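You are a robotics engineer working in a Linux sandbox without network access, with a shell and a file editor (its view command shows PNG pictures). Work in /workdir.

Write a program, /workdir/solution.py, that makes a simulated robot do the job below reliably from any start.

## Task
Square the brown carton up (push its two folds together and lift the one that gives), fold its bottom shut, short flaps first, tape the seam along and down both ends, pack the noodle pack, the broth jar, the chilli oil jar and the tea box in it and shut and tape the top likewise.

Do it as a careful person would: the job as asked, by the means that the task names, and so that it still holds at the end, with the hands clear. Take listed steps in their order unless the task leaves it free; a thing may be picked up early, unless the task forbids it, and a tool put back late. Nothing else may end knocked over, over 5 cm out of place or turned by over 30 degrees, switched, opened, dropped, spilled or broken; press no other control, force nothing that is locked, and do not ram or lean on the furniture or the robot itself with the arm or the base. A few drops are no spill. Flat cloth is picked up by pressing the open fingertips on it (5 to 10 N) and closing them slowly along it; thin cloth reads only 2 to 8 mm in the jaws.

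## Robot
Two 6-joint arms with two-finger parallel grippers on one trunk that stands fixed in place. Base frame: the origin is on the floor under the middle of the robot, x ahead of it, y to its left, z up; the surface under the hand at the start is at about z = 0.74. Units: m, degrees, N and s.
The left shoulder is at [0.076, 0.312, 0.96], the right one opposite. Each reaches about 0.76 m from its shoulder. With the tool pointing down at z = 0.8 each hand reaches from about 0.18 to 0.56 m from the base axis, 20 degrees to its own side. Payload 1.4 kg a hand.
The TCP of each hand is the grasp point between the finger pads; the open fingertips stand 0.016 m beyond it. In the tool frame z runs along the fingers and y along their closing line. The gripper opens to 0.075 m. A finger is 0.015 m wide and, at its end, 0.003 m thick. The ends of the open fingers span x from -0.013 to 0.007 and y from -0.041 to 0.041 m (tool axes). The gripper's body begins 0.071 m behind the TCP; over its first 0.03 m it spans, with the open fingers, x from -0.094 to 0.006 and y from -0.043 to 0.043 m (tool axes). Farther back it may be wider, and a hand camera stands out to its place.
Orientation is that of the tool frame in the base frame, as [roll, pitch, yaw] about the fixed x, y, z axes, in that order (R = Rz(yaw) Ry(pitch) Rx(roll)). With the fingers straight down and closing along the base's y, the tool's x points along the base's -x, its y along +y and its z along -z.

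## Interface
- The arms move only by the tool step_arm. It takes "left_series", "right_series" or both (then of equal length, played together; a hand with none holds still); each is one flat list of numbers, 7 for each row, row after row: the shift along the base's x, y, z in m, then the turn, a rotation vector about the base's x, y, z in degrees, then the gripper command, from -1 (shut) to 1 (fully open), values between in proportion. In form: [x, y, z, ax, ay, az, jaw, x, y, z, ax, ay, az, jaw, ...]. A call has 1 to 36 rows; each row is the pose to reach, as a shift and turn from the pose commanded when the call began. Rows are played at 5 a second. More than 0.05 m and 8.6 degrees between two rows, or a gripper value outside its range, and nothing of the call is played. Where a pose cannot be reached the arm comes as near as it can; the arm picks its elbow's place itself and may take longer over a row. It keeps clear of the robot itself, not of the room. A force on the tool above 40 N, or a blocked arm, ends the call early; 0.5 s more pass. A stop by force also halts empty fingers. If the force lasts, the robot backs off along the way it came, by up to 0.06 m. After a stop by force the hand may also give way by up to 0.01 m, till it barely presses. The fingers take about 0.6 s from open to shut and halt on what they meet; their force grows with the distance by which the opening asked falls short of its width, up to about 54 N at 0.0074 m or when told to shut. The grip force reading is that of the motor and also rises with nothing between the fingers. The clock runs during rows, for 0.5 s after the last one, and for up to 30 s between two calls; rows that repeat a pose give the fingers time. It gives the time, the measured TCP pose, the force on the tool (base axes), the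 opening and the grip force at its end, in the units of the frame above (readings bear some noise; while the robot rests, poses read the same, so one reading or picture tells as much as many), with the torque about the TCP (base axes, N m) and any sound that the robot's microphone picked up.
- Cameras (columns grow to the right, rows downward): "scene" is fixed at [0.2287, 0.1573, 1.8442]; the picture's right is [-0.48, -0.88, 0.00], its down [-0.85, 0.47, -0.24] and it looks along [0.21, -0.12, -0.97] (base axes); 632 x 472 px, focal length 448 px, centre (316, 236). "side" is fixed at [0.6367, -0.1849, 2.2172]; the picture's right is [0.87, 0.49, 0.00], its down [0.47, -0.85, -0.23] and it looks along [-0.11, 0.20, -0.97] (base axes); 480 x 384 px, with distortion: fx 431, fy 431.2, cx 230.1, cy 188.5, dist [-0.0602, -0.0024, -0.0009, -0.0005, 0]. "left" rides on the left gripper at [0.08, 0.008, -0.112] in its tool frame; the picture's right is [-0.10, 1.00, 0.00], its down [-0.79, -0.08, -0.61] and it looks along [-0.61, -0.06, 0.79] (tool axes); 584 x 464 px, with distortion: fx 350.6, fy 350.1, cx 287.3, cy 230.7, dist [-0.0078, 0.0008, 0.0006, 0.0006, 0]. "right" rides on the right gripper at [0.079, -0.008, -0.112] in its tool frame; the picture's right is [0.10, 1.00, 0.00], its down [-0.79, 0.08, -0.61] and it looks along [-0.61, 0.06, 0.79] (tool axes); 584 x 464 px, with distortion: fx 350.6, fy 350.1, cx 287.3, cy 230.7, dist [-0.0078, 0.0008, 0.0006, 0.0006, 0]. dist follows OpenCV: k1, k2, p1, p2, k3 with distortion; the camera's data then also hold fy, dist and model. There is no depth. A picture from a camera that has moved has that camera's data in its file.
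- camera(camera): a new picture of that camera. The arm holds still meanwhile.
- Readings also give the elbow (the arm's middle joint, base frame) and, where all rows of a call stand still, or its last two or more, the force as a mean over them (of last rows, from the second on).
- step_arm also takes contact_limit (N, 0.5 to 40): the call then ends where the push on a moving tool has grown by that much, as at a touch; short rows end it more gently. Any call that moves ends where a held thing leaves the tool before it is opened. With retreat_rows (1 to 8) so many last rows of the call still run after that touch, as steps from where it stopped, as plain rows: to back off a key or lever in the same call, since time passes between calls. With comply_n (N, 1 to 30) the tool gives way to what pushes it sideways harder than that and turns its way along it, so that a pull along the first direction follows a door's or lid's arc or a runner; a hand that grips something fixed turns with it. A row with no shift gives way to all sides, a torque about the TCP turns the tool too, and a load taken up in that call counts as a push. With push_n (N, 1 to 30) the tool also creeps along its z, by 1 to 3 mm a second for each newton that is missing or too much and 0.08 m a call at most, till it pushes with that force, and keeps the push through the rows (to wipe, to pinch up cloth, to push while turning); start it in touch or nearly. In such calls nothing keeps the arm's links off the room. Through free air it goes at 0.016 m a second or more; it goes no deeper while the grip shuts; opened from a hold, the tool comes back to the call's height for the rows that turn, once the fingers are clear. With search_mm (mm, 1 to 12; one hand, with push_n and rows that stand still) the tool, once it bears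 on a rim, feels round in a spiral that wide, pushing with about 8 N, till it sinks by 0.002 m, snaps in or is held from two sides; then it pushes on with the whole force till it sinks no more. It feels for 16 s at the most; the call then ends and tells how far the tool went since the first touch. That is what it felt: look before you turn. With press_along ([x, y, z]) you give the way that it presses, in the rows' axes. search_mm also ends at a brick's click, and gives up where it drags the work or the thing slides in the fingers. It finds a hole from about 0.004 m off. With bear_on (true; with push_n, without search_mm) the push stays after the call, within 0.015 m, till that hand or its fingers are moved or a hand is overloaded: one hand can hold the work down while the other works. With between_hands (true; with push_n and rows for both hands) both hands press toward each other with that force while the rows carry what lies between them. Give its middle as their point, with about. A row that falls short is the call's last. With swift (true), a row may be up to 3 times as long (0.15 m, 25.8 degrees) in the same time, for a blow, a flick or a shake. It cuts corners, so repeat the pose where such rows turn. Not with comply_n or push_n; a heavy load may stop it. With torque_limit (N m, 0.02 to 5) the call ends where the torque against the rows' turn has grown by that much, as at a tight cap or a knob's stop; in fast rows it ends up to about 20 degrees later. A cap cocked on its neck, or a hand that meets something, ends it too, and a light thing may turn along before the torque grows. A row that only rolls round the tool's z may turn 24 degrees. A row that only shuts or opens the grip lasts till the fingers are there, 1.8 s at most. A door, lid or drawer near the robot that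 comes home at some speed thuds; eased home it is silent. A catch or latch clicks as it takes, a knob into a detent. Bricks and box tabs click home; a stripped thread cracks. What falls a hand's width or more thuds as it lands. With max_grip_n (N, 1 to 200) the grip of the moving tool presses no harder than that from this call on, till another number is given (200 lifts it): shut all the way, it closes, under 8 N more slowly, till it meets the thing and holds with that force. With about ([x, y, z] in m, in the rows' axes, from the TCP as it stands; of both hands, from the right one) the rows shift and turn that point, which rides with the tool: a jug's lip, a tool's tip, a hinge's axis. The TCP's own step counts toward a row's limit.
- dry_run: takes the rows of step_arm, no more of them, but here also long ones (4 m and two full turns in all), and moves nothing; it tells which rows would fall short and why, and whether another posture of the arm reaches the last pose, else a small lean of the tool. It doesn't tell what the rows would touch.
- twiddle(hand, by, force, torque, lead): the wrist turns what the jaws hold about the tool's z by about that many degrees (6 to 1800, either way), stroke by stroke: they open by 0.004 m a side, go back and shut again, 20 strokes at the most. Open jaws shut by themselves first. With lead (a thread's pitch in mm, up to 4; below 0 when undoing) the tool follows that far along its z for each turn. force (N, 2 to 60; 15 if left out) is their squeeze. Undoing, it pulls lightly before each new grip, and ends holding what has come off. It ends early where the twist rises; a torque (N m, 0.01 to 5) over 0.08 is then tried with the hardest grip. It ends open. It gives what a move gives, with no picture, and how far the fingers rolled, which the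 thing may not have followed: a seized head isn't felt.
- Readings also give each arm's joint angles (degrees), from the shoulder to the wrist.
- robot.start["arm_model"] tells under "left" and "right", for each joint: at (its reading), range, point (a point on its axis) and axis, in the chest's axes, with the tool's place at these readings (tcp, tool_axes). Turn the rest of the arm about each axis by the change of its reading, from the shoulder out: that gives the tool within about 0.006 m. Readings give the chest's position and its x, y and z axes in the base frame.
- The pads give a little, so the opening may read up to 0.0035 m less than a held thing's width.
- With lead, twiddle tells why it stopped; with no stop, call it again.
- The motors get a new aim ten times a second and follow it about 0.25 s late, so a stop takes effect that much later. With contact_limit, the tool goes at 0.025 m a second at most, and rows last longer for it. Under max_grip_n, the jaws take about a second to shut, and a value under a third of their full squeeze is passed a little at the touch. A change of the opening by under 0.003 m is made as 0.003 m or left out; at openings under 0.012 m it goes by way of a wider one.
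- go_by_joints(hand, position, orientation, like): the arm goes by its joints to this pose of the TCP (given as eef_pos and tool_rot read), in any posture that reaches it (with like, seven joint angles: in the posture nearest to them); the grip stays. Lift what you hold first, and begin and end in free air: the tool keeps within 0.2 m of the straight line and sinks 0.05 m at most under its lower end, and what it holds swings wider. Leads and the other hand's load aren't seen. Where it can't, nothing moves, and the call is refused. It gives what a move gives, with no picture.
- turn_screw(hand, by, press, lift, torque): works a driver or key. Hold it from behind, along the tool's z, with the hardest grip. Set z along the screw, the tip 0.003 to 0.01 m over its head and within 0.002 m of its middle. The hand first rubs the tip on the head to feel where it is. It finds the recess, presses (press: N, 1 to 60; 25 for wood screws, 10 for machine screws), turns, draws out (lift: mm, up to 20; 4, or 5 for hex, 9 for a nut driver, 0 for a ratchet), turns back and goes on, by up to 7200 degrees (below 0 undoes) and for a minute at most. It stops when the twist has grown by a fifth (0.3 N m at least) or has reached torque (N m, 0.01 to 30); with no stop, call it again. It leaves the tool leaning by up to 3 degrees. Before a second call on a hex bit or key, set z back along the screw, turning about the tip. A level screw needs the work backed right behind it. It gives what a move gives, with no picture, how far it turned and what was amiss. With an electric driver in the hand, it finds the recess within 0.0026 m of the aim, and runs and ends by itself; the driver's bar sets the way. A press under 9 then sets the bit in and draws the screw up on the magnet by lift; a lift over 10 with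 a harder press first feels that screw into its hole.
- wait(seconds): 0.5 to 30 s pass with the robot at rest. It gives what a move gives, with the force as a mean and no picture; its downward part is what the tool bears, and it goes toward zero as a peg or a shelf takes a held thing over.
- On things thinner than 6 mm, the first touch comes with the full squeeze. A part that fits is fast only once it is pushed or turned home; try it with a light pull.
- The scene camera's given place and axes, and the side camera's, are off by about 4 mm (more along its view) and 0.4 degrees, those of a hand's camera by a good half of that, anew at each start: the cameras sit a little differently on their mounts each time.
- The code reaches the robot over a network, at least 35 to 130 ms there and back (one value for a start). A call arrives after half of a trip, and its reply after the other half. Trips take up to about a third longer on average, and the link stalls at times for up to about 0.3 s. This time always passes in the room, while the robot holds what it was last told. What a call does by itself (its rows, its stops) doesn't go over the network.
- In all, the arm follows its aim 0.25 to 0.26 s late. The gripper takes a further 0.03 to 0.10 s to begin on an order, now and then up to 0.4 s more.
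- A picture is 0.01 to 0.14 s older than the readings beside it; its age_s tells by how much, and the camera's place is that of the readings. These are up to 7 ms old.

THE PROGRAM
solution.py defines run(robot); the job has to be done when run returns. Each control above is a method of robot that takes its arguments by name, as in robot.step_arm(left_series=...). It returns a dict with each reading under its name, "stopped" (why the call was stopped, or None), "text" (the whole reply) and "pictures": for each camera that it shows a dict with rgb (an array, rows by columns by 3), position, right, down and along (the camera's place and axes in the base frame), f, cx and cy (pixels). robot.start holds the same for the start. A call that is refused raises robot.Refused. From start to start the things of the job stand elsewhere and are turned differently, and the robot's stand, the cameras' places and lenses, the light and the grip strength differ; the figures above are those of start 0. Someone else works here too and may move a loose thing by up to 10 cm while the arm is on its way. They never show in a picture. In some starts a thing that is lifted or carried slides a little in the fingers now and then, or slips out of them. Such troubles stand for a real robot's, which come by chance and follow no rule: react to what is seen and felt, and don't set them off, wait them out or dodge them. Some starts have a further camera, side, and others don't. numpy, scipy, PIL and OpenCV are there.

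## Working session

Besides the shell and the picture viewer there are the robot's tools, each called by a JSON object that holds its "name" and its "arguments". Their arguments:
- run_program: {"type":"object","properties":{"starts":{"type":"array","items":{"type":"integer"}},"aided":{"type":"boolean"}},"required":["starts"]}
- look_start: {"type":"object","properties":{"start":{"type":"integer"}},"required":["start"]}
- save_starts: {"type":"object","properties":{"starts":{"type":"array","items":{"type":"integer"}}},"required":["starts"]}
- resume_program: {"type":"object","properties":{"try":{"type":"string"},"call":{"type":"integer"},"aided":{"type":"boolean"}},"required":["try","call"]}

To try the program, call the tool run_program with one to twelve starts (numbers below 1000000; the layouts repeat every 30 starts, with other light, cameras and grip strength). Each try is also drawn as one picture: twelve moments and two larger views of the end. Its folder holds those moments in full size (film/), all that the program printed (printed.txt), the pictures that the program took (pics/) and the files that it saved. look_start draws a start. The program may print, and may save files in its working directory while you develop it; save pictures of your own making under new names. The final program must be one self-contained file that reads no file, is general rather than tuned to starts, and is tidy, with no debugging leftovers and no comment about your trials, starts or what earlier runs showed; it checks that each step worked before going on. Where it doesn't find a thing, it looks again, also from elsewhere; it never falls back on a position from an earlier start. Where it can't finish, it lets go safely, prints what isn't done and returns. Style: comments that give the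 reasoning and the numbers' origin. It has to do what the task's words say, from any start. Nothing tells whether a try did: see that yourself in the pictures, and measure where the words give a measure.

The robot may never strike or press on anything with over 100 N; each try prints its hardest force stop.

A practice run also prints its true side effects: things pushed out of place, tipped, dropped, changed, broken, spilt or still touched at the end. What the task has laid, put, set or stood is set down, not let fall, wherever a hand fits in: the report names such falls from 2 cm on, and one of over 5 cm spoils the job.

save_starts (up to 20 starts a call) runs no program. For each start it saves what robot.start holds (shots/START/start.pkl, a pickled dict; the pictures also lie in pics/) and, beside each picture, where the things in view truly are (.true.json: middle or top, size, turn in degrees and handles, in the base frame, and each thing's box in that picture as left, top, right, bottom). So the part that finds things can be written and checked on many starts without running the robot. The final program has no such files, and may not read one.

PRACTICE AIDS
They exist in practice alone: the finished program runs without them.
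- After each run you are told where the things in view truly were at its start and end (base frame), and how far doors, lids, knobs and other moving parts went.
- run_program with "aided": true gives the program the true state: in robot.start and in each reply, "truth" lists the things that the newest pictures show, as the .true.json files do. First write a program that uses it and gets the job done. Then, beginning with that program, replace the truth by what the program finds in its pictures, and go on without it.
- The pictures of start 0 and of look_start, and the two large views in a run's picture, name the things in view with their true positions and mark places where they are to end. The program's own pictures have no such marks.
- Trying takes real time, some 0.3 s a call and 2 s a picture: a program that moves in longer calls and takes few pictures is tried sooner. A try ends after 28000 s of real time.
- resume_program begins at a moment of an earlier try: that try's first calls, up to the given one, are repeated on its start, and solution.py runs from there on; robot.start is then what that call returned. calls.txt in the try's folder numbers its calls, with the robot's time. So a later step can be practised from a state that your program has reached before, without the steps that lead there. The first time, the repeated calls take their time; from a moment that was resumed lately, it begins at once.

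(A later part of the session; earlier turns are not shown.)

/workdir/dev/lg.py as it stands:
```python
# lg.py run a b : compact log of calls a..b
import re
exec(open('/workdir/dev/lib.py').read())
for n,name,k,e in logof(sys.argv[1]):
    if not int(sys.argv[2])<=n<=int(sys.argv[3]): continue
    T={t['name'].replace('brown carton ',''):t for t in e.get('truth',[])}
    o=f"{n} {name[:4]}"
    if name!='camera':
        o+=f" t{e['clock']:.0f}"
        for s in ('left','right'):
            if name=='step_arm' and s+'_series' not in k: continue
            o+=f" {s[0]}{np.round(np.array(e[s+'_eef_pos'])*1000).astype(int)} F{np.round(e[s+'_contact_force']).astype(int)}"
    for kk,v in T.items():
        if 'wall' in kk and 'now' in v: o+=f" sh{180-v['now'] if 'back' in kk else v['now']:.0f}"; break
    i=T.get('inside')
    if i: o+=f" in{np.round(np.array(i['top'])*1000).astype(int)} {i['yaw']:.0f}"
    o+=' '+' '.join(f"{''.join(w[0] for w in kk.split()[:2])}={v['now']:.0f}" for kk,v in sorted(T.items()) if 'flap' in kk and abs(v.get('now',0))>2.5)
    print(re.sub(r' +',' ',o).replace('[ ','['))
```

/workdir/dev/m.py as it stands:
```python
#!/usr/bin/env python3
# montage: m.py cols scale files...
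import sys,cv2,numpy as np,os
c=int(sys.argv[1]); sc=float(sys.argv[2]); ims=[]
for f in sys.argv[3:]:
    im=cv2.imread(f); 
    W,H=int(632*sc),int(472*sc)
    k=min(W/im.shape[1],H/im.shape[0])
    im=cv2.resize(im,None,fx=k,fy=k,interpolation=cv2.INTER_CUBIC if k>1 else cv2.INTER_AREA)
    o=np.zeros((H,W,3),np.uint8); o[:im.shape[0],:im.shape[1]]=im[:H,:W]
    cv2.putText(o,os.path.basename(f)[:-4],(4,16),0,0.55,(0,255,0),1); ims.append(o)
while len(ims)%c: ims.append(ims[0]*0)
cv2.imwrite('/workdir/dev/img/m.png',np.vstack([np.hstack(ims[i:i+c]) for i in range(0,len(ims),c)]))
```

```bash
cd /workdir; python3 dev/lg.py 067_start0 250 266; ls runs/067_start0 runs/067_start0/film; cat runs/067_start0/notes.txt | tail -20
```

```text
250 step t541 l[428 74 882] F[-7 4 0] r[514 -155 873] F[8 -2 -2] sh92 in[480 -40 896] -35 bb=91 fb=91 lb=98 rb=99
251 step t545 l[493 115 881] F[-2 1 1] r[393 -118 881] F[4 -1 -1] sh92 in[443 -6 896] -89 bb=91 fb=91 lb=98 rb=99
252 step t547 l[514 144 902] F[-14 -1 -1] r[370 -141 899] F[4 3 -1] sh92 in[443 -6 896] -89 bb=91 fb=91 lb=98 rb=99
253 came sh92 in[443 -6 896] -89 bb=91 fb=91 lb=98 rb=99
254 came sh92 in[443 -6 896] -89 bb=91 fb=91 lb=98 rb=99
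255 step t554 l[434 158 831] F[6 5 -4] r[453 -159 834] F[-6 2 2] sh92 in[443 -6 896] -89 bb=91 fb=91 lb=98 rb=99
256 step t555 l[436 154 841] F[2 3 -3] r[451 -158 832] F[5 -3 -2] sh92 in[443 -6 896] -89 bb=91 fb=91 lb=98 rb=99
257 step t556 l[436 156 841] F[-6 -4 2] r[447 -158 830] F[6 -4 -3] sh92 in[443 -6 896] -89 bb=91 fb=91 lb=98 rb=99
258 step t557 l[439 155 840] F[-6 -3 1] r[448 -158 836] F[0 0 -4] sh92 in[443 -6 896] -89 bb=91 fb=91 lb=98 rb=99
259 step t559 l[434 124 832] F[5 8 -4] r[448 -128 829] F[2 -8 -3] sh92 in[443 -7 896] -89 bb=91 fb=91 lb=98 rb=99
260 step t565 l[371 128 885] F[0 7 3] r[372 -127 880] F[4 -9 -3] sh92 in[406 -5 896] -92 bb=91 fb=91 lb=98 rb=99
261 step t569 l[357 129 860] F[-1 6 8] r[355 -126 857] F[-2 -8 10] sh92 in[397 -4 896] -92 bb=91 fb=91 ft=4 lb=98 rb=99
262 step t571 l[358 168 871] F[-4 -4 3] r[356 -164 870] F[-4 4 3] sh92 in[400 -4 896] -92 bb=91 fb=91 lb=98 rb=99
263 came sh92 in[400 -4 896] -92 bb=91 fb=91 lb=98 rb=99
264 came sh92 in[400 -4 896] -92 bb=91 fb=91 lb=98 rb=99
runs/067_start0:
c0209_scene.jpg
c0210_side.jpg
c0237_right.jpg
c0246_scene.jpg
c0247_side.jpg
c0253_scene.jpg
c0254_side.jpg
c0263_scene.jpg
c0264_side.jpg
calls.txt
ck_taped.pkl
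ck_upright.pkl
film
film.png
log.pkl
notes.txt
pics
printed.txt
solution.py

runs/067_start0/film:
00_345s.png
01_365s.png
02_386s.png
03_408s.png
04_432s.png
05_442s.png
06_493s.png
07_520s.png
08_532s.png
09_547s.png
10_571s.png
11_571s.png
(210) bottom up [476, -37, -36, 90, 55, 95, 56, 95, 0, 0, 0, 0] shear 92 in [0.48, -0.042, 0.896] -36.0 bb=53 fb=53 lb=99 rb=99 sup 0.91 n447 d[1.  1.  0.2 0. ]
(214) bottom up [476, -37, -36, 90, 55, 95, 56, 95, 0, 0, 0, 0] shear 92 in [0.48, -0.041, 0.896] -36.0 bb=91 fb=91 lb=98 rb=99
gun e(s,l,z) [-7 -1 -4] handle [0 0 0] tilt 90 (215) bottom up [476, -37, -36, 90, 55, 95, 56, 95, 0, 0, 0, 0] shear 92 in [0.48, -0.041, 0.896] -36.0 bb=91 fb=91 lb=98 rb=99
gun e(s,l,z) [-8 -2 -4] handle [ 1  0 -1] tilt 90 (216) bottom up [476, -37, -36, 90, 55, 95, 56, 95, 0, 0, 0, 0] shear 92 in [0.48, -0.041, 0.896] -36.0 bb=91 fb=91 lb=98 rb=99
gun e(s,l,z) [-6  0  0] handle [ 1 -1  0] tilt 91 (217) bottom up [476, -37, -36, 90, 55, 95, 56, 95, 0, 0, 0, 0] shear 92 in [0.48, -0.041, 0.896] -36.0 bb=91 fb=91 lb=98 rb=99
gun e(s,l,z) [-8  1  1] handle [ 0  1 -2] tilt 90 (219) bottom up [476, -37, -36, 90, 55, 95, 56, 95, 0, 0, 0, 0] shear 92 in [0.48, -0.041, 0.896] -36.0 bb=91 fb=91 lb=98 rb=99
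gun e(s,l,z) [-2  2 -2] handle [ 0 -1  1] tilt 90 (220) bottom up [476, -37, -36, 90, 55, 95, 56, 95, 0, 0, 0, 0] shear 92 in [0.48, -0.041, 0.896] -36.0 bb=91 fb=91 lb=98 rb=99
gun e(s,l,z) [-3  3 -1] handle [-1 -1  1] tilt 90 (221) bottom up [476, -37, -36, 90, 55, 95, 56, 95, 0, 0, 0, 0] shear 92 in [0.48, -0.041, 0.896] -36.0 bb=91 fb=91 lb=98 rb=99
gun e(s,l,z) [-1  2 -3] handle [-1 -1  1] tilt 91 (222) bottom up [476, -37, -36, 90, 55, 95, 56, 95, 0, 0, 0, 0] shear 92 in [0.48, -0.041, 0.896] -36.0 bb=91 fb=91 lb=98 rb=99
gun e(s,l,z) [-1  3 -3] handle [ 0 -2  2] tilt 91 (223) bottom up [476, -37, -36, 90, 55, 95, 56, 95, 0, 0, 0, 0] shear 92 in [0.48, -0.041, 0.896] -36.0 bb=91 fb=91 lb=98 rb=99
(247) bottom up [476, -38, -36, 90, 90, 90, 90, 90, 0, 0, 0, 0] shear 92 in [0.48, -0.042, 0.896] -36.0 bb=91 fb=91 lb=98 rb=99 sup 0.93 n387 d[1.  1.  0.2 0. ]
(254) bottom up [440, -2, -88, 90, 90, 90, 90, 90, 0, 0, 0, 0] shear 92 in [0.443, -0.006, 0.896] -89.0 bb=91 fb=91 lb=98 rb=99 sup 0.89 n323 d[1.  1.  0.2 0. ]
(264) upright [398, 1, -91, 90, 90, 90, 90, 90, 0, 0, 0, 0] shear 92 in [0.4, -0.004, 0.896] -92.0 bb=91 fb=91 lb=98 rb=99 sup 0.87 n301 d[1.  1.  0.3 0. ]
```

```bash
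cd /workdir; python3 dev/m.py 3 0.8 runs/067_start0/film/09_547s.png runs/067_start0/film/10_571s.png runs/067_start0/c0263_scene.jpg; cat old/f5.py; cat src/c_shapes.py
```

```text
def clasp(h,rho,tau=74):
    return tool(-sind(tau)*SIDE[h.side]*Y-cosd(tau)*Z,Ry(rho)@-X)
def up(rig):
    t=truth(rig,None); a=[v['axis'] for k,v in t.items() if k in('left wall','right wall')]; b=t.get('brown carton'); i=t.get('inside')
    return f"up {a and a[0]} wall {b and b['centre']} inside {i and (i['top'],i['yaw'])}"
def main(rig, extra):
    L,R=H=rig.left,rig.right; c,T=extra; out={h:SIDE[h.side]*Y for h in H}; F=7
    p0=vec(.494-.008,-.053,.832)
    rig.go({h:[To(h.aim+.08*Z+.03*out[h])] for h in H})
    rig.go({h:[To(p0+out[h]*.17+.07*Z,clasp(h,-90,72),by_joints=True),To(p0+out[h]*.145,jaw=-1)] for h in H}); rig.settle(*H)
    rig.go({h:[To(p0+out[h]*.113,speed=.04),To(push=-F*out[h])] for h in H},rest=.4); show(rig,'clasp'); truth(rig); print(up(rig))
    for c,r,tau in ((vec(.47,-.04,.885),-80,72),(vec(.44,-.02,.89),-45,74),(vec(.42,0,.89),0,74),(vec(.40,0,.885),45,74),(vec(.37,0,.865),90,72),(vec(.35,0,.808),90,65)):
        rig.go({h:[To(c+out[h]*.113,clasp(h,r,tau),speed=.06,spin=30)] for h in H},rest=0); print(r,up(rig))
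    show(rig,'down'); truth(rig)
    rig.go({h:[To(push=0*Z),To(c+out[h]*.15,speed=.04)] for h in H}); print(up(rig))
    rig.go({h:[To(h.aim+.14*Z+.03*SIDE[h.side]*Y),To(vec(.3,.33*SIDE[h.side],1.0),Ry(-15)@DOWN,by_joints=True)] for h in H})
    truth(rig); print(up(rig)); st(rig); checkpoint(rig,'upright',T)
# ---------------------------------------------------------------- shapes

TABLE = 0.74
CORNERS = np.array(list(itertools.product((-0.5, 0.5), repeat=3)))


def slab(centre, a, b, c):
    """The corners of a box with edges a, b and c."""
    return centre + CORNERS @ np.array([a, b, c])


def block(x, y, z):
    """The corners of a box between pairs of coordinates."""
    return np.array(list(itertools.product(x, y, z)), float)


def drum(x, y, z, diameter):
    """The corners of an upright 16-sided prism between a pair of heights."""
    r = diameter / 2 * 1.013        # gives the polygon the circle's area
    return np.array([[x + r * cosd(a), y + r * sind(a), h] for a in np.arange(16) * 22.5 for h in z])


def placed(parts, p, R):
    return [p + part @ R.T for part in parts]


def dots(parts, step):
    """Points all over convex parts, about a step apart, for clearances."""
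    found = {}
    for part in parts:
        pairs = np.array(list(itertools.combinations(part, 2)))
        count = int(np.linalg.norm(pairs[:, 1] - pairs[:, 0], axis=1).max() / step) + 2
        for t in np.linspace(0, 1, count)[1:-1]:
            for p in pairs[:, 0] + t * (pairs[:, 1] - pairs[:, 0]):
                found.setdefault(tuple(np.round(p / step)), p)
    return np.vstack([*parts, *found.values()])


def gripper(width):
    """The hand's convex parts in the tool's axes: the fingers' four, its body, motor and camera.

    Tips and body are as the robot's description gives them; the fingers' taper, the motor and
    the camera's stalk are as the pictures show them.
    """
    parts = []
    for s in (-1, 1):
        def cut(z, back, thick):
            return block((back, 0.007), (s * width / 2, s * (width / 2 + thick)), (z,))
        middle = cut(-0.022, -0.045, 0.015)
        parts += [np.vstack([cut(0.016, -0.013, 0.003), middle]),
                  np.vstack([middle, cut(-0.055, -0.094, 0.034), cut(-0.068, -0.094, 0.034)])]
    return parts + [block((-0.094, 0.006), (-0.043, 0.043), (-0.09, -0.06)),
                    block((-0.074, -0.014), (-0.03, 0.03), (-0.19, -0.09)),
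                    block((-0.02, 0.08), (-0.012, 0.012), (-0.134, -0.118)),
                    block((0.07, 0.108), (-0.022, 0.022), (-0.14, -0.104))]


def limbs(side, q):
    """Balls (centres and radii) that cover the arm from the shoulder to the wrist."""
    points, axes, _, R = links(side, q)
    _, shoulder, elbow, wrist, centre, _ = points
    fore = unit(wrist - elbow)
    rise = elbow + 0.06 * fore + 0.045 * cross(fore, axes[2])       # the forearm is cranked
    chain = [(shoulder, elbow, 6, 0.05), (elbow, rise, 2, 0.05), (rise, wrist, 7, 0.04),
             (wrist, centre, 2, 0.045), (centre - 0.05 * axes[4], centre + 0.05 * axes[4], 3, 0.04)]
    centres = np.vstack([np.linspace(a, b, n) for a, b, n, _ in chain])
    return centres, np.concatenate([np.full(n, r) for _, _, n, r in chain])


# ---------------------------------------------------------------- the things

# Colours against the grey table, as log(red/green), log(green/blue) and log brightness.
COLOUR = dict(table=(0, 0, -0.15), card=(0.24, 0.32, -0.3), cream=(0.12, 0.16, 0.2),
              gold=(0.2, 0.85, -0.2), brown=(0.45, 0.55, -0.9), red=(1.0, 0.1, -0.8),
              black=(0, 0, -1.5), green=(-0.3, 0.24, -0.7), orange=(0.43, 0.62, -0.3),
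              glare=(0, 0, 0.6))
# Gloss pales a colour and shade deepens it; these shades go by the same names.
SHADES = list(COLOUR.items()) + [('green', (-0.12, 0.08, 0.1)), ('orange', (0.35, 0.5, 0)),
                                 ('red', (0.6, 0.05, -0.2))]


class Thing:
    """A rigid thing of convex parts. Its state is its place on the table (mm) and its heading."""

    def __init__(self, name, shape, size, period, weight):
        self.name, self.size, self.period, self.weight = name, vec(*size), period, weight
        self.shape = [part for part, _ in shape]        # about the middle of the thing
        self.colours = [colour for _, colour in shape]
        self.rest = np.eye(3)                           # which side is up
        self.state = None
        self.spread = vec(40, 40, 20 * bool(period))    # what a fit may change of the state
        self.dots = dots(self.shape, 0.025) if shape else None
        self.grip = None                                # its pose in the hand that holds it

    @property
    def height(self):
        return abs(self.rest[2]) @ self.size

    def pose(self, state=None):
        x, y, yaw = (self.state if state is None else state)[:3]
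        return vec(x / 1000, y / 1000, TABLE + self.height / 2), Rz(yaw) @ self.rest

    def parts(self, state=None):
        return placed(self.shape, *self.pose(state))

    @property
    def centre(self):
        return self.pose()[0]

    @property
    def yaw(self):
        return self.state[2]

    def put(self, p, yaw):
        self.state = np.r_[1000 * p[:2], yaw, self.state[3:] if self.state is not None else []]


def packet(name, size, colour, period, weight):
    return Thing(name, [(CORNERS * size, colour)], size, period, weight)


def jar(name, diameter, height, glass, lid, weight):
    neck = height / 2 - 0.014
    shape = [(drum(0, 0, (0.003 - height / 2, neck - 0.003), diameter), glass),   # its foot is clear
             (drum(0, 0, (neck, height / 2), diameter * 0.89), lid)]
    return Thing(name, shape, (diameter, diameter, height), 0, weight)


def tape_gun():
    """The gun as it lies on its side plate: x toward its nose, the roller on the -y side."""
    shape = [(drum(0.038, 0.009, (-0.024, 0.024), 0.107), 'orange'),
             (drum(0.038, 0.009, (0.024, 0.026), 0.075), 'red'),
             (block((-0.153, -0.033), (-0.0284, -0.0064), (-0.018, 0.018)), 'red'),
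             (drum(0.141, -0.05, (-0.026, 0.026), 0.022), None),
             (block((0.07, 0.145), (-0.055, 0.0), (-0.029, 0.024)), None),
             (block((-0.055, 0.145), (-0.05, 0.03), (-0.029, -0.026)), None)]
    return Thing('tape gun', shape, (0.307, 0.125, 0.058), 360, 4.3)


LONG, SHORT, FLAP, CARD = 0.22, 0.14, 0.07, 0.004
HINGE = (0.0455, 0.0415)            # of a long and a short flap, from the middle of the walls
HALF = (0.072, 0.112)               # of a long and a short wall, from the middle of the carton
SHEAR, BOTTOM, TOP = 3, 4, 8        # where the carton's state has its walls' angle and its flaps
# The tube's axis points from its bottom to its top; lying, that is its frame's y.
POSTURE = {'lying': np.eye(3), 'bottom up': Rx(-90), 'upright': Rx(90)}


class Carton(Thing):
    """Four walls with a flap at each end, going round long, short, long, short.

    After place and heading its state holds the angle between the walls (0 is flat, 90 square)
    and the flaps' angles (0 is in line with the wall, 90 shut). Its place is the tube's middle.
    """

    def __init__(self):
        super().__init__('carton', [], (LONG, SHORT, 0), 360, 0.8)
        self.colours = ['card'] * 12
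        self.posture = 'lying'
        self.state = np.r_[450, 0, -90, 2, np.zeros(8)]
        self.spread = np.r_[40, 40, 20, np.zeros(9)]

    def local(self, state):
        up = vec(cosd(state[SHEAR]), 0, sind(state[SHEAR]))
        inward = vec(-up[2], 0, up[0])
        walls = [(-SHORT / 2 * up - CARD / 2 * Z, X, Z), (LONG / 2 * X - CARD / 2 * inward, up, inward),
                 (SHORT / 2 * up + CARD / 2 * Z, X, -Z), (-LONG / 2 * X + CARD / 2 * inward, up, -inward)]
        parts = []
        for i, (middle, along, inside) in enumerate(walls):
            length, hinge = (LONG, SHORT)[i % 2], HINGE[i % 2]
            parts.append(slab(middle, length * along, 2 * hinge * Y, CARD * inside))
            for end, angle in ((-Y, state[BOTTOM + i]), (Y, state[TOP + i])):
                out = end * cosd(angle) + inside * sind(angle)
                parts.append(slab(middle + hinge * end + FLAP / 2 * out, (length - 0.006) * along,
                                  FLAP * out, CARD * cross(along, out)))
        return np.array(parts)

    def pose(self, state=None):
        state = self.state if state is None else state
        R = Rz(state[2]) @ POSTURE[self.posture]
        return vec(state[0] / 1000, state[1] / 1000, TABLE - (self.local(state) @ R[2]).min()), R

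    def parts(self, state=None):
        state = self.state if state is None else state
        parts = self.local(state) @ (Rz(state[2]) @ POSTURE[self.posture]).T
        return list(parts + vec(state[0] / 1000, state[1] / 1000, TABLE - parts[..., 2].min()))

    @property
    def height(self):
        return 2 * (self.centre[2] - TABLE)
```

View /workdir/dev/img/m.png

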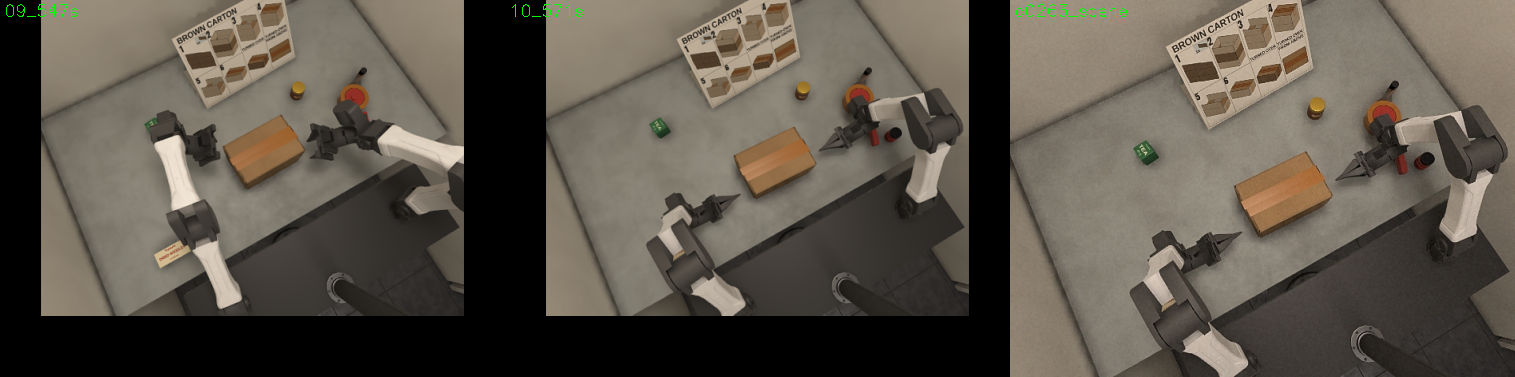

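```bash
cd /workdir; cat src/d_vision.py
```

```text
# ---------------------------------------------------------------- seeing

FIXED_SPREAD = vec(5, 5, 8, 0.4, 0.4, 0.4)      # a fixed camera's error, in mm and degrees
NAMES = list(COLOUR)


def frame_of(picture):
    axes = np.column_stack([picture['right'], picture['down'], picture['along']])
    u, _, v = np.linalg.svd(axes)
    return np.array(picture['position'], float), u @ v


class Camera:
    """A camera with its lens, its colour cast and the error of its given place."""

    def __init__(self, name, picture, hand):
        self.name, self.hand, self.white = name, hand, None
        self.size = picture['rgb'].shape[1::-1]
        self.focal = vec(picture['f'], picture.get('fy', picture['f']))
        self.middle = vec(picture['cx'], picture['cy'])
        self.dist = picture.get('dist', np.zeros(5))
        self.place, self.axes = frame_of(picture)
        if hand:
            p, R = hand.read
            self.place, self.axes = R.T @ (self.place - p), R.T @ self.axes
        self.error = hand.error if hand else np.zeros(6)
        self.spread = ARM_SPREAD if hand else FIXED_SPREAD

    def pose(self, q, error=None):
        """The camera's true place and axes; q are the joint angles of the arm that it rides on."""
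        error = self.error if error is None else error
        if not self.hand:
            return self.place + error[:3] / 1000, turn(error[3:]) @ self.axes
        p, R = true_pose(self.hand.side, q, error, self.hand.load)
        return p + R @ (self.place + error[12:15] / 1000), R @ turn(error[15:18]) @ self.axes

    def joints(self, picture):
        """The joint angles at which a hand camera's picture was taken."""
        place, axes = frame_of(picture)
        R = axes @ self.axes.T
        return ik(self.hand.side, place - R @ self.place, R)


class View:
    """What a camera sees from where it is, or would see: without a picture it has no colours."""

    def __init__(self, camera, arms, q=None):
        self.camera, self.colour, self.names = camera, None, None
        self.q = camera.hand.measured if camera.hand and q is None else q
        self.eye, self.axes = camera.pose(self.q)
        self.robot = np.zeros(camera.size[::-1], np.uint8)
        for hand in arms:
            own = hand is camera.hand
            q = self.q if own else hand.measured
            p, R = hand.pose(q)
            parts = gripper(hand.width)[:6 if own else None]
            if hand.held:
                parts += placed(hand.held.shape, *hand.held.grip)
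            # An arm not yet calibrated is up to 2 cm from where it is thought to be.
            margin = 0.002 if own else 0.006 if hand.error.any() else 0.02
            self.paint(self.robot, placed(parts, p, R), margin)
            for centre, radius in zip(*limbs(hand.side, q + hand.error[:6])):
                depth = (centre - self.eye) @ self.axes[:, 2]
                if depth > max(0.06, 0.55 * norm(centre - self.eye)):
                    size = camera.focal[0] * (radius + margin) * norm(centre - self.eye) / depth ** 2
                    cv2.circle(self.robot, tuple(self.pixels(centre).astype(int).tolist()), int(size), 1, -1)
        self.hidden = self.robot

    def pixels(self, points, pose=None):
        eye, axes = pose or (self.eye, self.axes)
        d = (points - eye) @ axes
        depth = np.maximum(d[..., 2], 0.02)
        x, y = d[..., 0] / depth, d[..., 1] / depth
        k1, k2, p1, p2, k3 = self.camera.dist
        r = np.minimum(x * x + y * y, 2)
        gain = 1 + r * (k1 + r * (k2 + r * k3))
        bent = np.stack([x * gain + 2 * p1 * x * y + p2 * (r + 2 * x * x),
                         y * gain + p1 * (r + 2 * y * y) + 2 * p2 * x * y], -1)
        return np.clip(bent * self.camera.focal + self.camera.middle, -9999, 9999)

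    def inside(self, pixels, border=0):
        return ((pixels >= border) & (pixels <= np.array(self.camera.size) - 1 - border)).all(-1)

    def shows(self, point):
        at = self.pixels(point)
        ahead = (point - self.eye) @ self.axes[:, 2] > 0.1
        return bool(ahead and self.inside(at, 3) and not self.robot[int(at[1]), int(at[0])])

    def worth(self, thing, state=None):
        """Grows with the share of a thing's outline that is in view, and with its nearness."""
        return self.outline(thing, state)[2] * np.sqrt(self.scale(thing.pose(state)[0]))

    def scale(self, point):
        """Pixels for each m at a point."""
        return self.camera.focal[0] / max(0.05, (point - self.eye) @ self.axes[:, 2])

    def paint(self, mask, parts, margin):
        for part in parts:
            part = part[(part - self.eye) @ self.axes[:, 2] > 0.03]
            if len(part) > 2:
                hull = cv2.convexHull(self.pixels(part).astype(np.int32))
                cv2.fillConvexPoly(mask, hull, 1)
                cv2.polylines(mask, [hull], True, 1, max(1, int(2 * margin * self.scale(part.mean(0)))))

    def hide(self, parts):
        """Leave out, besides the robot, where other things are: they hide or mimic an outline."""
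        self.hidden = self.robot.copy()
        self.paint(self.hidden, parts, 0.004)

    def develop(self, rgb):
        """Turn the picture into colours against the table, and name each pixel's colour."""
        logs = np.log(cv2.GaussianBlur(rgb.astype(np.float32), (0, 0), 0.7) + 2)
        colour = np.dstack([logs[..., 0] - logs[..., 1], logs[..., 1] - logs[..., 2], logs.mean(2)])
        white = self.camera.white
        if white is None:
            at = self.pixels(block(np.linspace(0.26, 0.7, 60), np.linspace(-0.5, 0.5, 130), (TABLE,)))
            columns, rows = at[self.inside(at)].astype(int).T
            table = colour[rows, columns][self.hidden[rows, columns] == 0]
            if len(table) < 300:
                table = colour.reshape(-1, 3)
            else:
                # The table is the bluer part of what is there, for card is brown.
                table = table[table[:, 0] + table[:, 1] <= np.percentile(table[:, 0] + table[:, 1], 30) + 0.12]
                self.camera.white = np.median(table, 0)
            white = np.median(table, 0)
        self.colour = (colour - white).astype(np.float32)
        # Shade changes brightness far more than hue, so brightness counts a third.
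        shades = np.float32([shade for _, shade in SHADES])
        weighted = shades * np.float32([1, 1, 0.09])
        nearest = (self.colour @ weighted.T - (shades * weighted).sum(1) / 2).argmax(2)
        self.names = np.uint8([NAMES.index(name) for name, _ in SHADES])[nearest]
        return self

    def outline(self, thing, state=None):
        """Points of the thing's outline in view, as (corner, corner, share between, normal, part)."""
        parts = thing.parts(state)
        filled = np.zeros(2 * np.array(self.robot.shape), np.uint8)
        rows, first, step = [], 0, max(2.5, 0.005 * self.scale(parts[0].mean(0)))
        for k, part in enumerate(parts):
            at = self.pixels(part)
            hull = cv2.convexHull(at.astype(np.float32), returnPoints=False)[:, 0]
            cv2.fillConvexPoly(filled, np.round(at[hull] * 32 + 8).astype(np.int32), 1, shift=4)
            left = step / 2
            for i, j in zip(hull, np.roll(hull, -1)) if thing.colours[k] else ():
                d = at[j] - at[i]
                length = min(norm(d), 1000) + 1e-9
                rows += [(first + i, first + j, t / length, d[1] / length, -d[0] / length, k)
                         for t in np.arange(left, length, step)]
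                left = (left - length) % step
            first += len(part)
        rows = np.array(rows).reshape(-1, 6)
        at = self.pixels(self.points(rows, np.vstack(parts)))
        outer = np.ones(len(rows), bool)
        for distance in (1.2, 4):
            near = np.clip(np.round((at + distance * rows[:, 3:5]) * 2 + 0.5).astype(int), 0,
                           np.array(filled.shape[::-1]) - 1)
            outer &= filled[near[:, 1], near[:, 0]] == 0
        inside = self.inside(at, 5)
        total = (outer | ~inside).sum()
        rows, at = rows[outer & inside], at[outer & inside]
        free = self.hidden[at[:, 1].astype(int), at[:, 0].astype(int)] == 0
        return rows[free], at[free], free.sum() / max(total, 1)

    @staticmethod
    def points(rows, corners):
        share = rows[:, 2:3]
        return corners[rows[:, 0].astype(int)] * (1 - share) + corners[rows[:, 1].astype(int)] * share

    def match(self, thing, state, reach):
        """Outline points with the edges, where the thing's colour ends, within reach (m) of them."""
        rows, at, _ = self.outline(thing, state)
        if not len(rows):
            return rows, at, 0
        reach = int(np.clip(reach * self.scale(thing.pose(state)[0]), 3, 40))
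        along = np.arange(-reach - 4, reach + 4.1, 0.5)
        line = (at[:, None] + along[None, :, None] * rows[:, None, 3:5]).astype(np.float32)
        colour = cv2.remap(self.colour, line[..., 0], line[..., 1], cv2.INTER_LINEAR,
                           borderMode=cv2.BORDER_REPLICATE)
        hidden = np.cumsum(cv2.remap(self.hidden, line[..., 0], line[..., 1], cv2.INTER_NEAREST,
                                     borderValue=1), 1)
        hue = np.array([COLOUR[thing.colours[int(k)]][:2] for k in rows[:, 5]])[:, None]
        strength = (hue ** 2).sum(2)
        own = np.where(strength > 0, (colour[..., :2] * hue).sum(2) / np.maximum(strength, 1e-6),
                       -0.3 - 1.1 * colour[..., 2])         # black has no hue, only darkness
        total = np.cumsum(np.clip(own, 0, 1), 1)
        k = np.arange(8, len(along) - 8)
        inner, outer = (total[:, k - 2] - total[:, k - 8]) / 6, (total[:, k + 8] - total[:, k + 2]) / 6
        sharpness = (2 * total[:, k] - total[:, k - 4] - total[:, k + 4]) / 4
        edge = (inner - outer > 0.25) & (outer < 0.36 * inner) & (hidden[:, k + 8] == hidden[:, k - 8])
        best = np.where(edge, sharpness - 0.3 * abs(along[k]) / reach, -9).argmax(1)
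        n = np.arange(len(rows))
        # The mean over the step tells where it is, to a fraction of a pixel.
        mean = (total[n, k[best] + 4] - total[n, k[best] - 4]) / 8
        share = np.clip((mean - outer[n, best]) / np.maximum((inner - outer)[n, best], 0.1), 0, 1)
        found = at + (along[k[best]] + 0.25 + 4 * (share - 0.5))[:, None] * rows[:, 3:5]
        clear = hidden[:, len(along) // 2 + 8] == hidden[:, len(along) // 2 - 8]
        return rows[edge[n, best]], found[edge[n, best]], (clear | edge[n, best]).sum()

    def laid(self, grid, height):
        """The pixels' colour names on a level plane, and where that plane can be seen."""
        points = np.dstack([grid, np.full(grid.shape[:2], height)])
        at = self.pixels(points).astype(np.float32)
        names, hidden = (cv2.remap(m, at[..., 0], at[..., 1], cv2.INTER_NEAREST, borderValue=1)
                         for m in (self.names, self.hidden))
        return names, np.float32((hidden == 0) & ((points - self.eye) @ self.axes[:, 2] > 0.05))

    def misses(self, match, corners, pose=None):
        """Pixels from matched outline points to their edges."""
        rows, found, _ = match
        return ((self.pixels(self.points(rows, corners), pose) - found) * rows[:, 3:5]).sum(1)


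CELL = 0.004
WORKSPACE = ((0.2, 0.86), (-0.64, 0.64))        # what the arms can reach of the table
BARE = [NAMES.index('table'), NAMES.index('glare')]


def cells(x, y):
    return np.stack(np.meshgrid(np.arange(*x, CELL), np.arange(*y, CELL), indexing='ij'), -1)


def blobs(thing, views, count):
    """The places on the table that show a patch of the thing's colours of about its size."""
    grid = cells(*WORKSPACE)
    wanted = [NAMES.index(c) for c in thing.colours if c and c != 'black']
    own, seen = 0, 0
    for view in views:
        names, free = view.laid(grid, TABLE + thing.height / 2)
        own, seen = own + np.isin(names, wanted) * free, seen + free
    share, size = np.float32(own / np.maximum(seen, 1)), thing.size[0] / 4 / CELL
    patch = cv2.GaussianBlur(share, (0, 0), size) - cv2.GaussianBlur(share, (0, 0), 2.5 * size)
    for _ in range(count):
        k = np.unravel_index(patch.argmax(), patch.shape)
        if patch[k] < 0.02:
            return
        yield grid[k]
        patch[np.linalg.norm(grid - grid[k], axis=2) < thing.size[0] / 2 + 0.02] = 0


def stencils(view, thing, state, height):
    """The thing as a view sees it, cast on a level plane: a mask for each colour, and a rim."""
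    parts = thing.parts(state)
    cast = [(p - view.eye) * (height - view.eye[2]) / np.minimum(p[:, 2:] - view.eye[2], -0.02) for p in parts]
    cast = [(view.eye[:2] + c[:, :2] - state[:2] / 1000) / CELL for c in cast]
    half = min(int(max(abs(c).max() for c in cast)) + 6, 110)
    painted = np.zeros((2 * half + 1,) * 2, np.uint8)
    for k in np.argsort([p[:, 2].max() for p in parts]):
        hull = cv2.convexHull(np.round((cast[k][:, ::-1] + half) * 16).astype(np.int32))
        colour = thing.colours[k]
        cv2.fillConvexPoly(painted, hull, NAMES.index(colour) if colour else 99, shift=4)
    whole = np.uint8(painted > 0)
    rim = cv2.dilate(whole, np.ones((11, 11))) - cv2.dilate(whole, np.ones((5, 5)))
    return {int(n): np.float32(painted == n) for n in np.unique(painted) if 0 < n < 99}, np.float32(rim)


def search(thing, views, state, within, yaws):
    """How well (up to 1) the thing's colours match at best near a state, and the state there.

    Each view is laid on the level plane through the thing's middle, where a shift of the thing is
    a shift of its image. Its colours count for it inside its outline, and around it all but the
    bare table counts against it.
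    """
    centre, _ = thing.pose(state)
    span = within + thing.size[0] + 0.03
    grid = cells(*[(c - span, c + span) for c in centre[:2]])
    near = np.linalg.norm(grid - centre[:2], axis=2) <= within
    maps = [view.laid(grid, centre[2]) for view in views]

    def summed(image, mask):
        return cv2.filter2D(np.float32(image), -1, mask, borderType=cv2.BORDER_CONSTANT)
    best = (-1.0, state)
    for yaw in yaws:
        trial = np.r_[state[:2], yaw, state[3:]]
        score, seen = 0, 0
        for view, (names, free) in zip(views, maps):
            masks, rim = stencils(view, thing, trial, centre[2])
            area = sum(m.sum() for m in masks.values()) + 1e-6
            for n, mask in masks.items():
                worth = np.where(names == n, 1, np.where(names == 0, -1, 0.3 * np.isin(names, list(masks))))
                score = score + summed(worth * free, mask) / area
                seen = seen + summed(free, mask) / area
            score = score - summed(~np.isin(names, BARE) * free, rim) / (rim.sum() + 1e-6)
        score = np.where(near, score / np.maximum(seen, 0.7), -1)
        k = np.unravel_index(score.argmax(), score.shape)
        if score[k] > best[0]:
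            best = (float(score[k]), np.r_[1000 * grid[k], trial[2:]])
    return best


def robust_fit(blocks, x, rounds=3):
    """Least squares with x held toward 0; all is in units of its spread, and outliers fade out.

    Each block is a function giving misses, with the indices of x that they depend on.
    """
    for _ in range(rounds):
        information, gradient = np.eye(len(x)), x.copy()
        for misses, used in blocks:
            r = misses(x)
            J = np.column_stack([(misses(x + 1e-3 * step) - r) / 1e-3 for step in np.eye(len(x))[used]])
            # Neighbouring outline points err alike, so four of them count as one.
            weight = 0.25 / (1 + r ** 2)
            information[np.ix_(used, used)] += J.T @ (weight[:, None] * J)
            gradient[used] += J.T @ (weight * r)
        covariance = np.linalg.inv(information)
        x = x - covariance @ gradient
    return x, covariance


class Fit:
    """A thing's state fitted to the edges in some views, and how far to trust it."""

    def __init__(self, thing, views, state, spread, reaches=(0.016, 0.008, 0.004, 0.003)):
        free = np.flatnonzero(spread)
        # What calibration leaves shifts a whole picture: 2 pixels on a hand, half of one if fixed.
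        drift = np.repeat([2.0 if v.camera.hand else 0.5 for v in views], 2)
        x = np.zeros(len(free) + len(drift))

        def changed(x):
            new = state.copy()
            new[free] += x[:len(free)] * spread[free]
            return new

        def misses(x):
            corners = np.vstack(thing.parts(changed(x)))
            shifts = (x[len(free):] * drift).reshape(-1, 2)
            return np.concatenate([v.misses(m, corners) + m[0][:, 3:5] @ s
                                   for v, m, s in zip(views, matches, shifts)]) / noise
        for reach in reaches:
            matches = [v.match(thing, changed(x), reach) for v in views]
            noise = np.concatenate([np.full(len(m[0]), max(0.7, reach * v.scale(thing.pose(state)[0]) / 5))
                                    for v, m in zip(views, matches)])
            x, covariance = robust_fit([(misses, np.arange(len(x)))], x)
        self.state, self.matches = changed(x), matches
        self.doubt = np.zeros(len(state))
        self.doubt[free] = np.sqrt(np.diag(covariance))[:len(free)] * spread[free]
        self.count = int((abs(misses(x)) < 2).sum())
        self.support = self.count / max(1, sum(m[2] for m in matches))

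    @property
    def good(self):
        """Half of the outline in view lies on edges, and that fixes the place to a few mm."""
        return self.support > 0.5 and self.count >= 15 and self.doubt[:2].max() < 4 and self.doubt[2] < 6


def calibrate(carton, views):
    """Fit the arms' and cameras' errors so that all views agree on the flat carton.

    Gives the share of the outline that fits in each view.
    """
    cameras = list({v.camera.name: v.camera for v in views}.values())
    # The unknowns: the carton's pose, the cameras' errors, and for each view the joints' play.
    spreads = [vec(20, 20, 3)] + [c.spread for c in cameras]
    spreads += [vec(1, 1, 1, 0.2, 0.2, 0.2) * (1 if v.camera.hand else 0.01) for v in views]
    slots = np.split(np.arange(sum(map(len, spreads))), np.cumsum([len(s) for s in spreads])[:-1])
    spread, first = np.concatenate(spreads), carton.state.copy()

    def unpack(x, k):
        x, view = x * spread, views[k]
        eye, axes = view.camera.pose(view.q, x[slots[1 + cameras.index(view.camera)]])
        play = x[slots[1 + len(cameras) + k]]
        return np.r_[first[:3] + x[:3], first[3:]], (eye + play[:3] / 1000, turn(play[3:]) @ axes)

    def block_of(k, noise):
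        def misses(x):
            state, pose = unpack(x, k)
            corners = placed([shape], level(state / 1000), Rz(state[2]))[0]
            return views[k].misses(matches[k], corners, pose) / noise
        return misses, np.r_[slots[0], slots[1 + cameras.index(views[k].camera)], slots[1 + len(cameras) + k]]
    shape = np.vstack(carton.parts(np.r_[0, 0, 0, first[3:]]))
    # At first each view has the carton some cm off, so it is matched where that view sees it.
    matches = []
    for view in views:
        _, state = search(carton, [view], first, 0.07, first[2] + np.arange(-8, 9, 4))
        matches.append(Fit(carton, [view], state, np.r_[30, 30, 5, np.zeros(9)], (0.02, 0.012)).matches[0])
    x = np.zeros(len(spread))
    for noise, reach in ((30, 0), (6, 0), (2, 0.008), (1, 0.004), (0.5, 0.003), (0.5, 0.003)):
        x, _ = robust_fit([block_of(k, noise) for k in range(len(views))], x, 2)
        for k, view in enumerate(views):
            carton.state, (view.eye, view.axes) = unpack(x, k)
            if reach:
                matches[k] = view.match(carton, carton.state, reach)
    for camera, slot in zip(cameras, slots[1:]):
        camera.error[:] = (x * spread)[slot]
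    return np.array([(abs(block_of(k, 1.5)[0](x)) < 1).sum() / max(1, m[2]) for k, m in enumerate(matches)])
```

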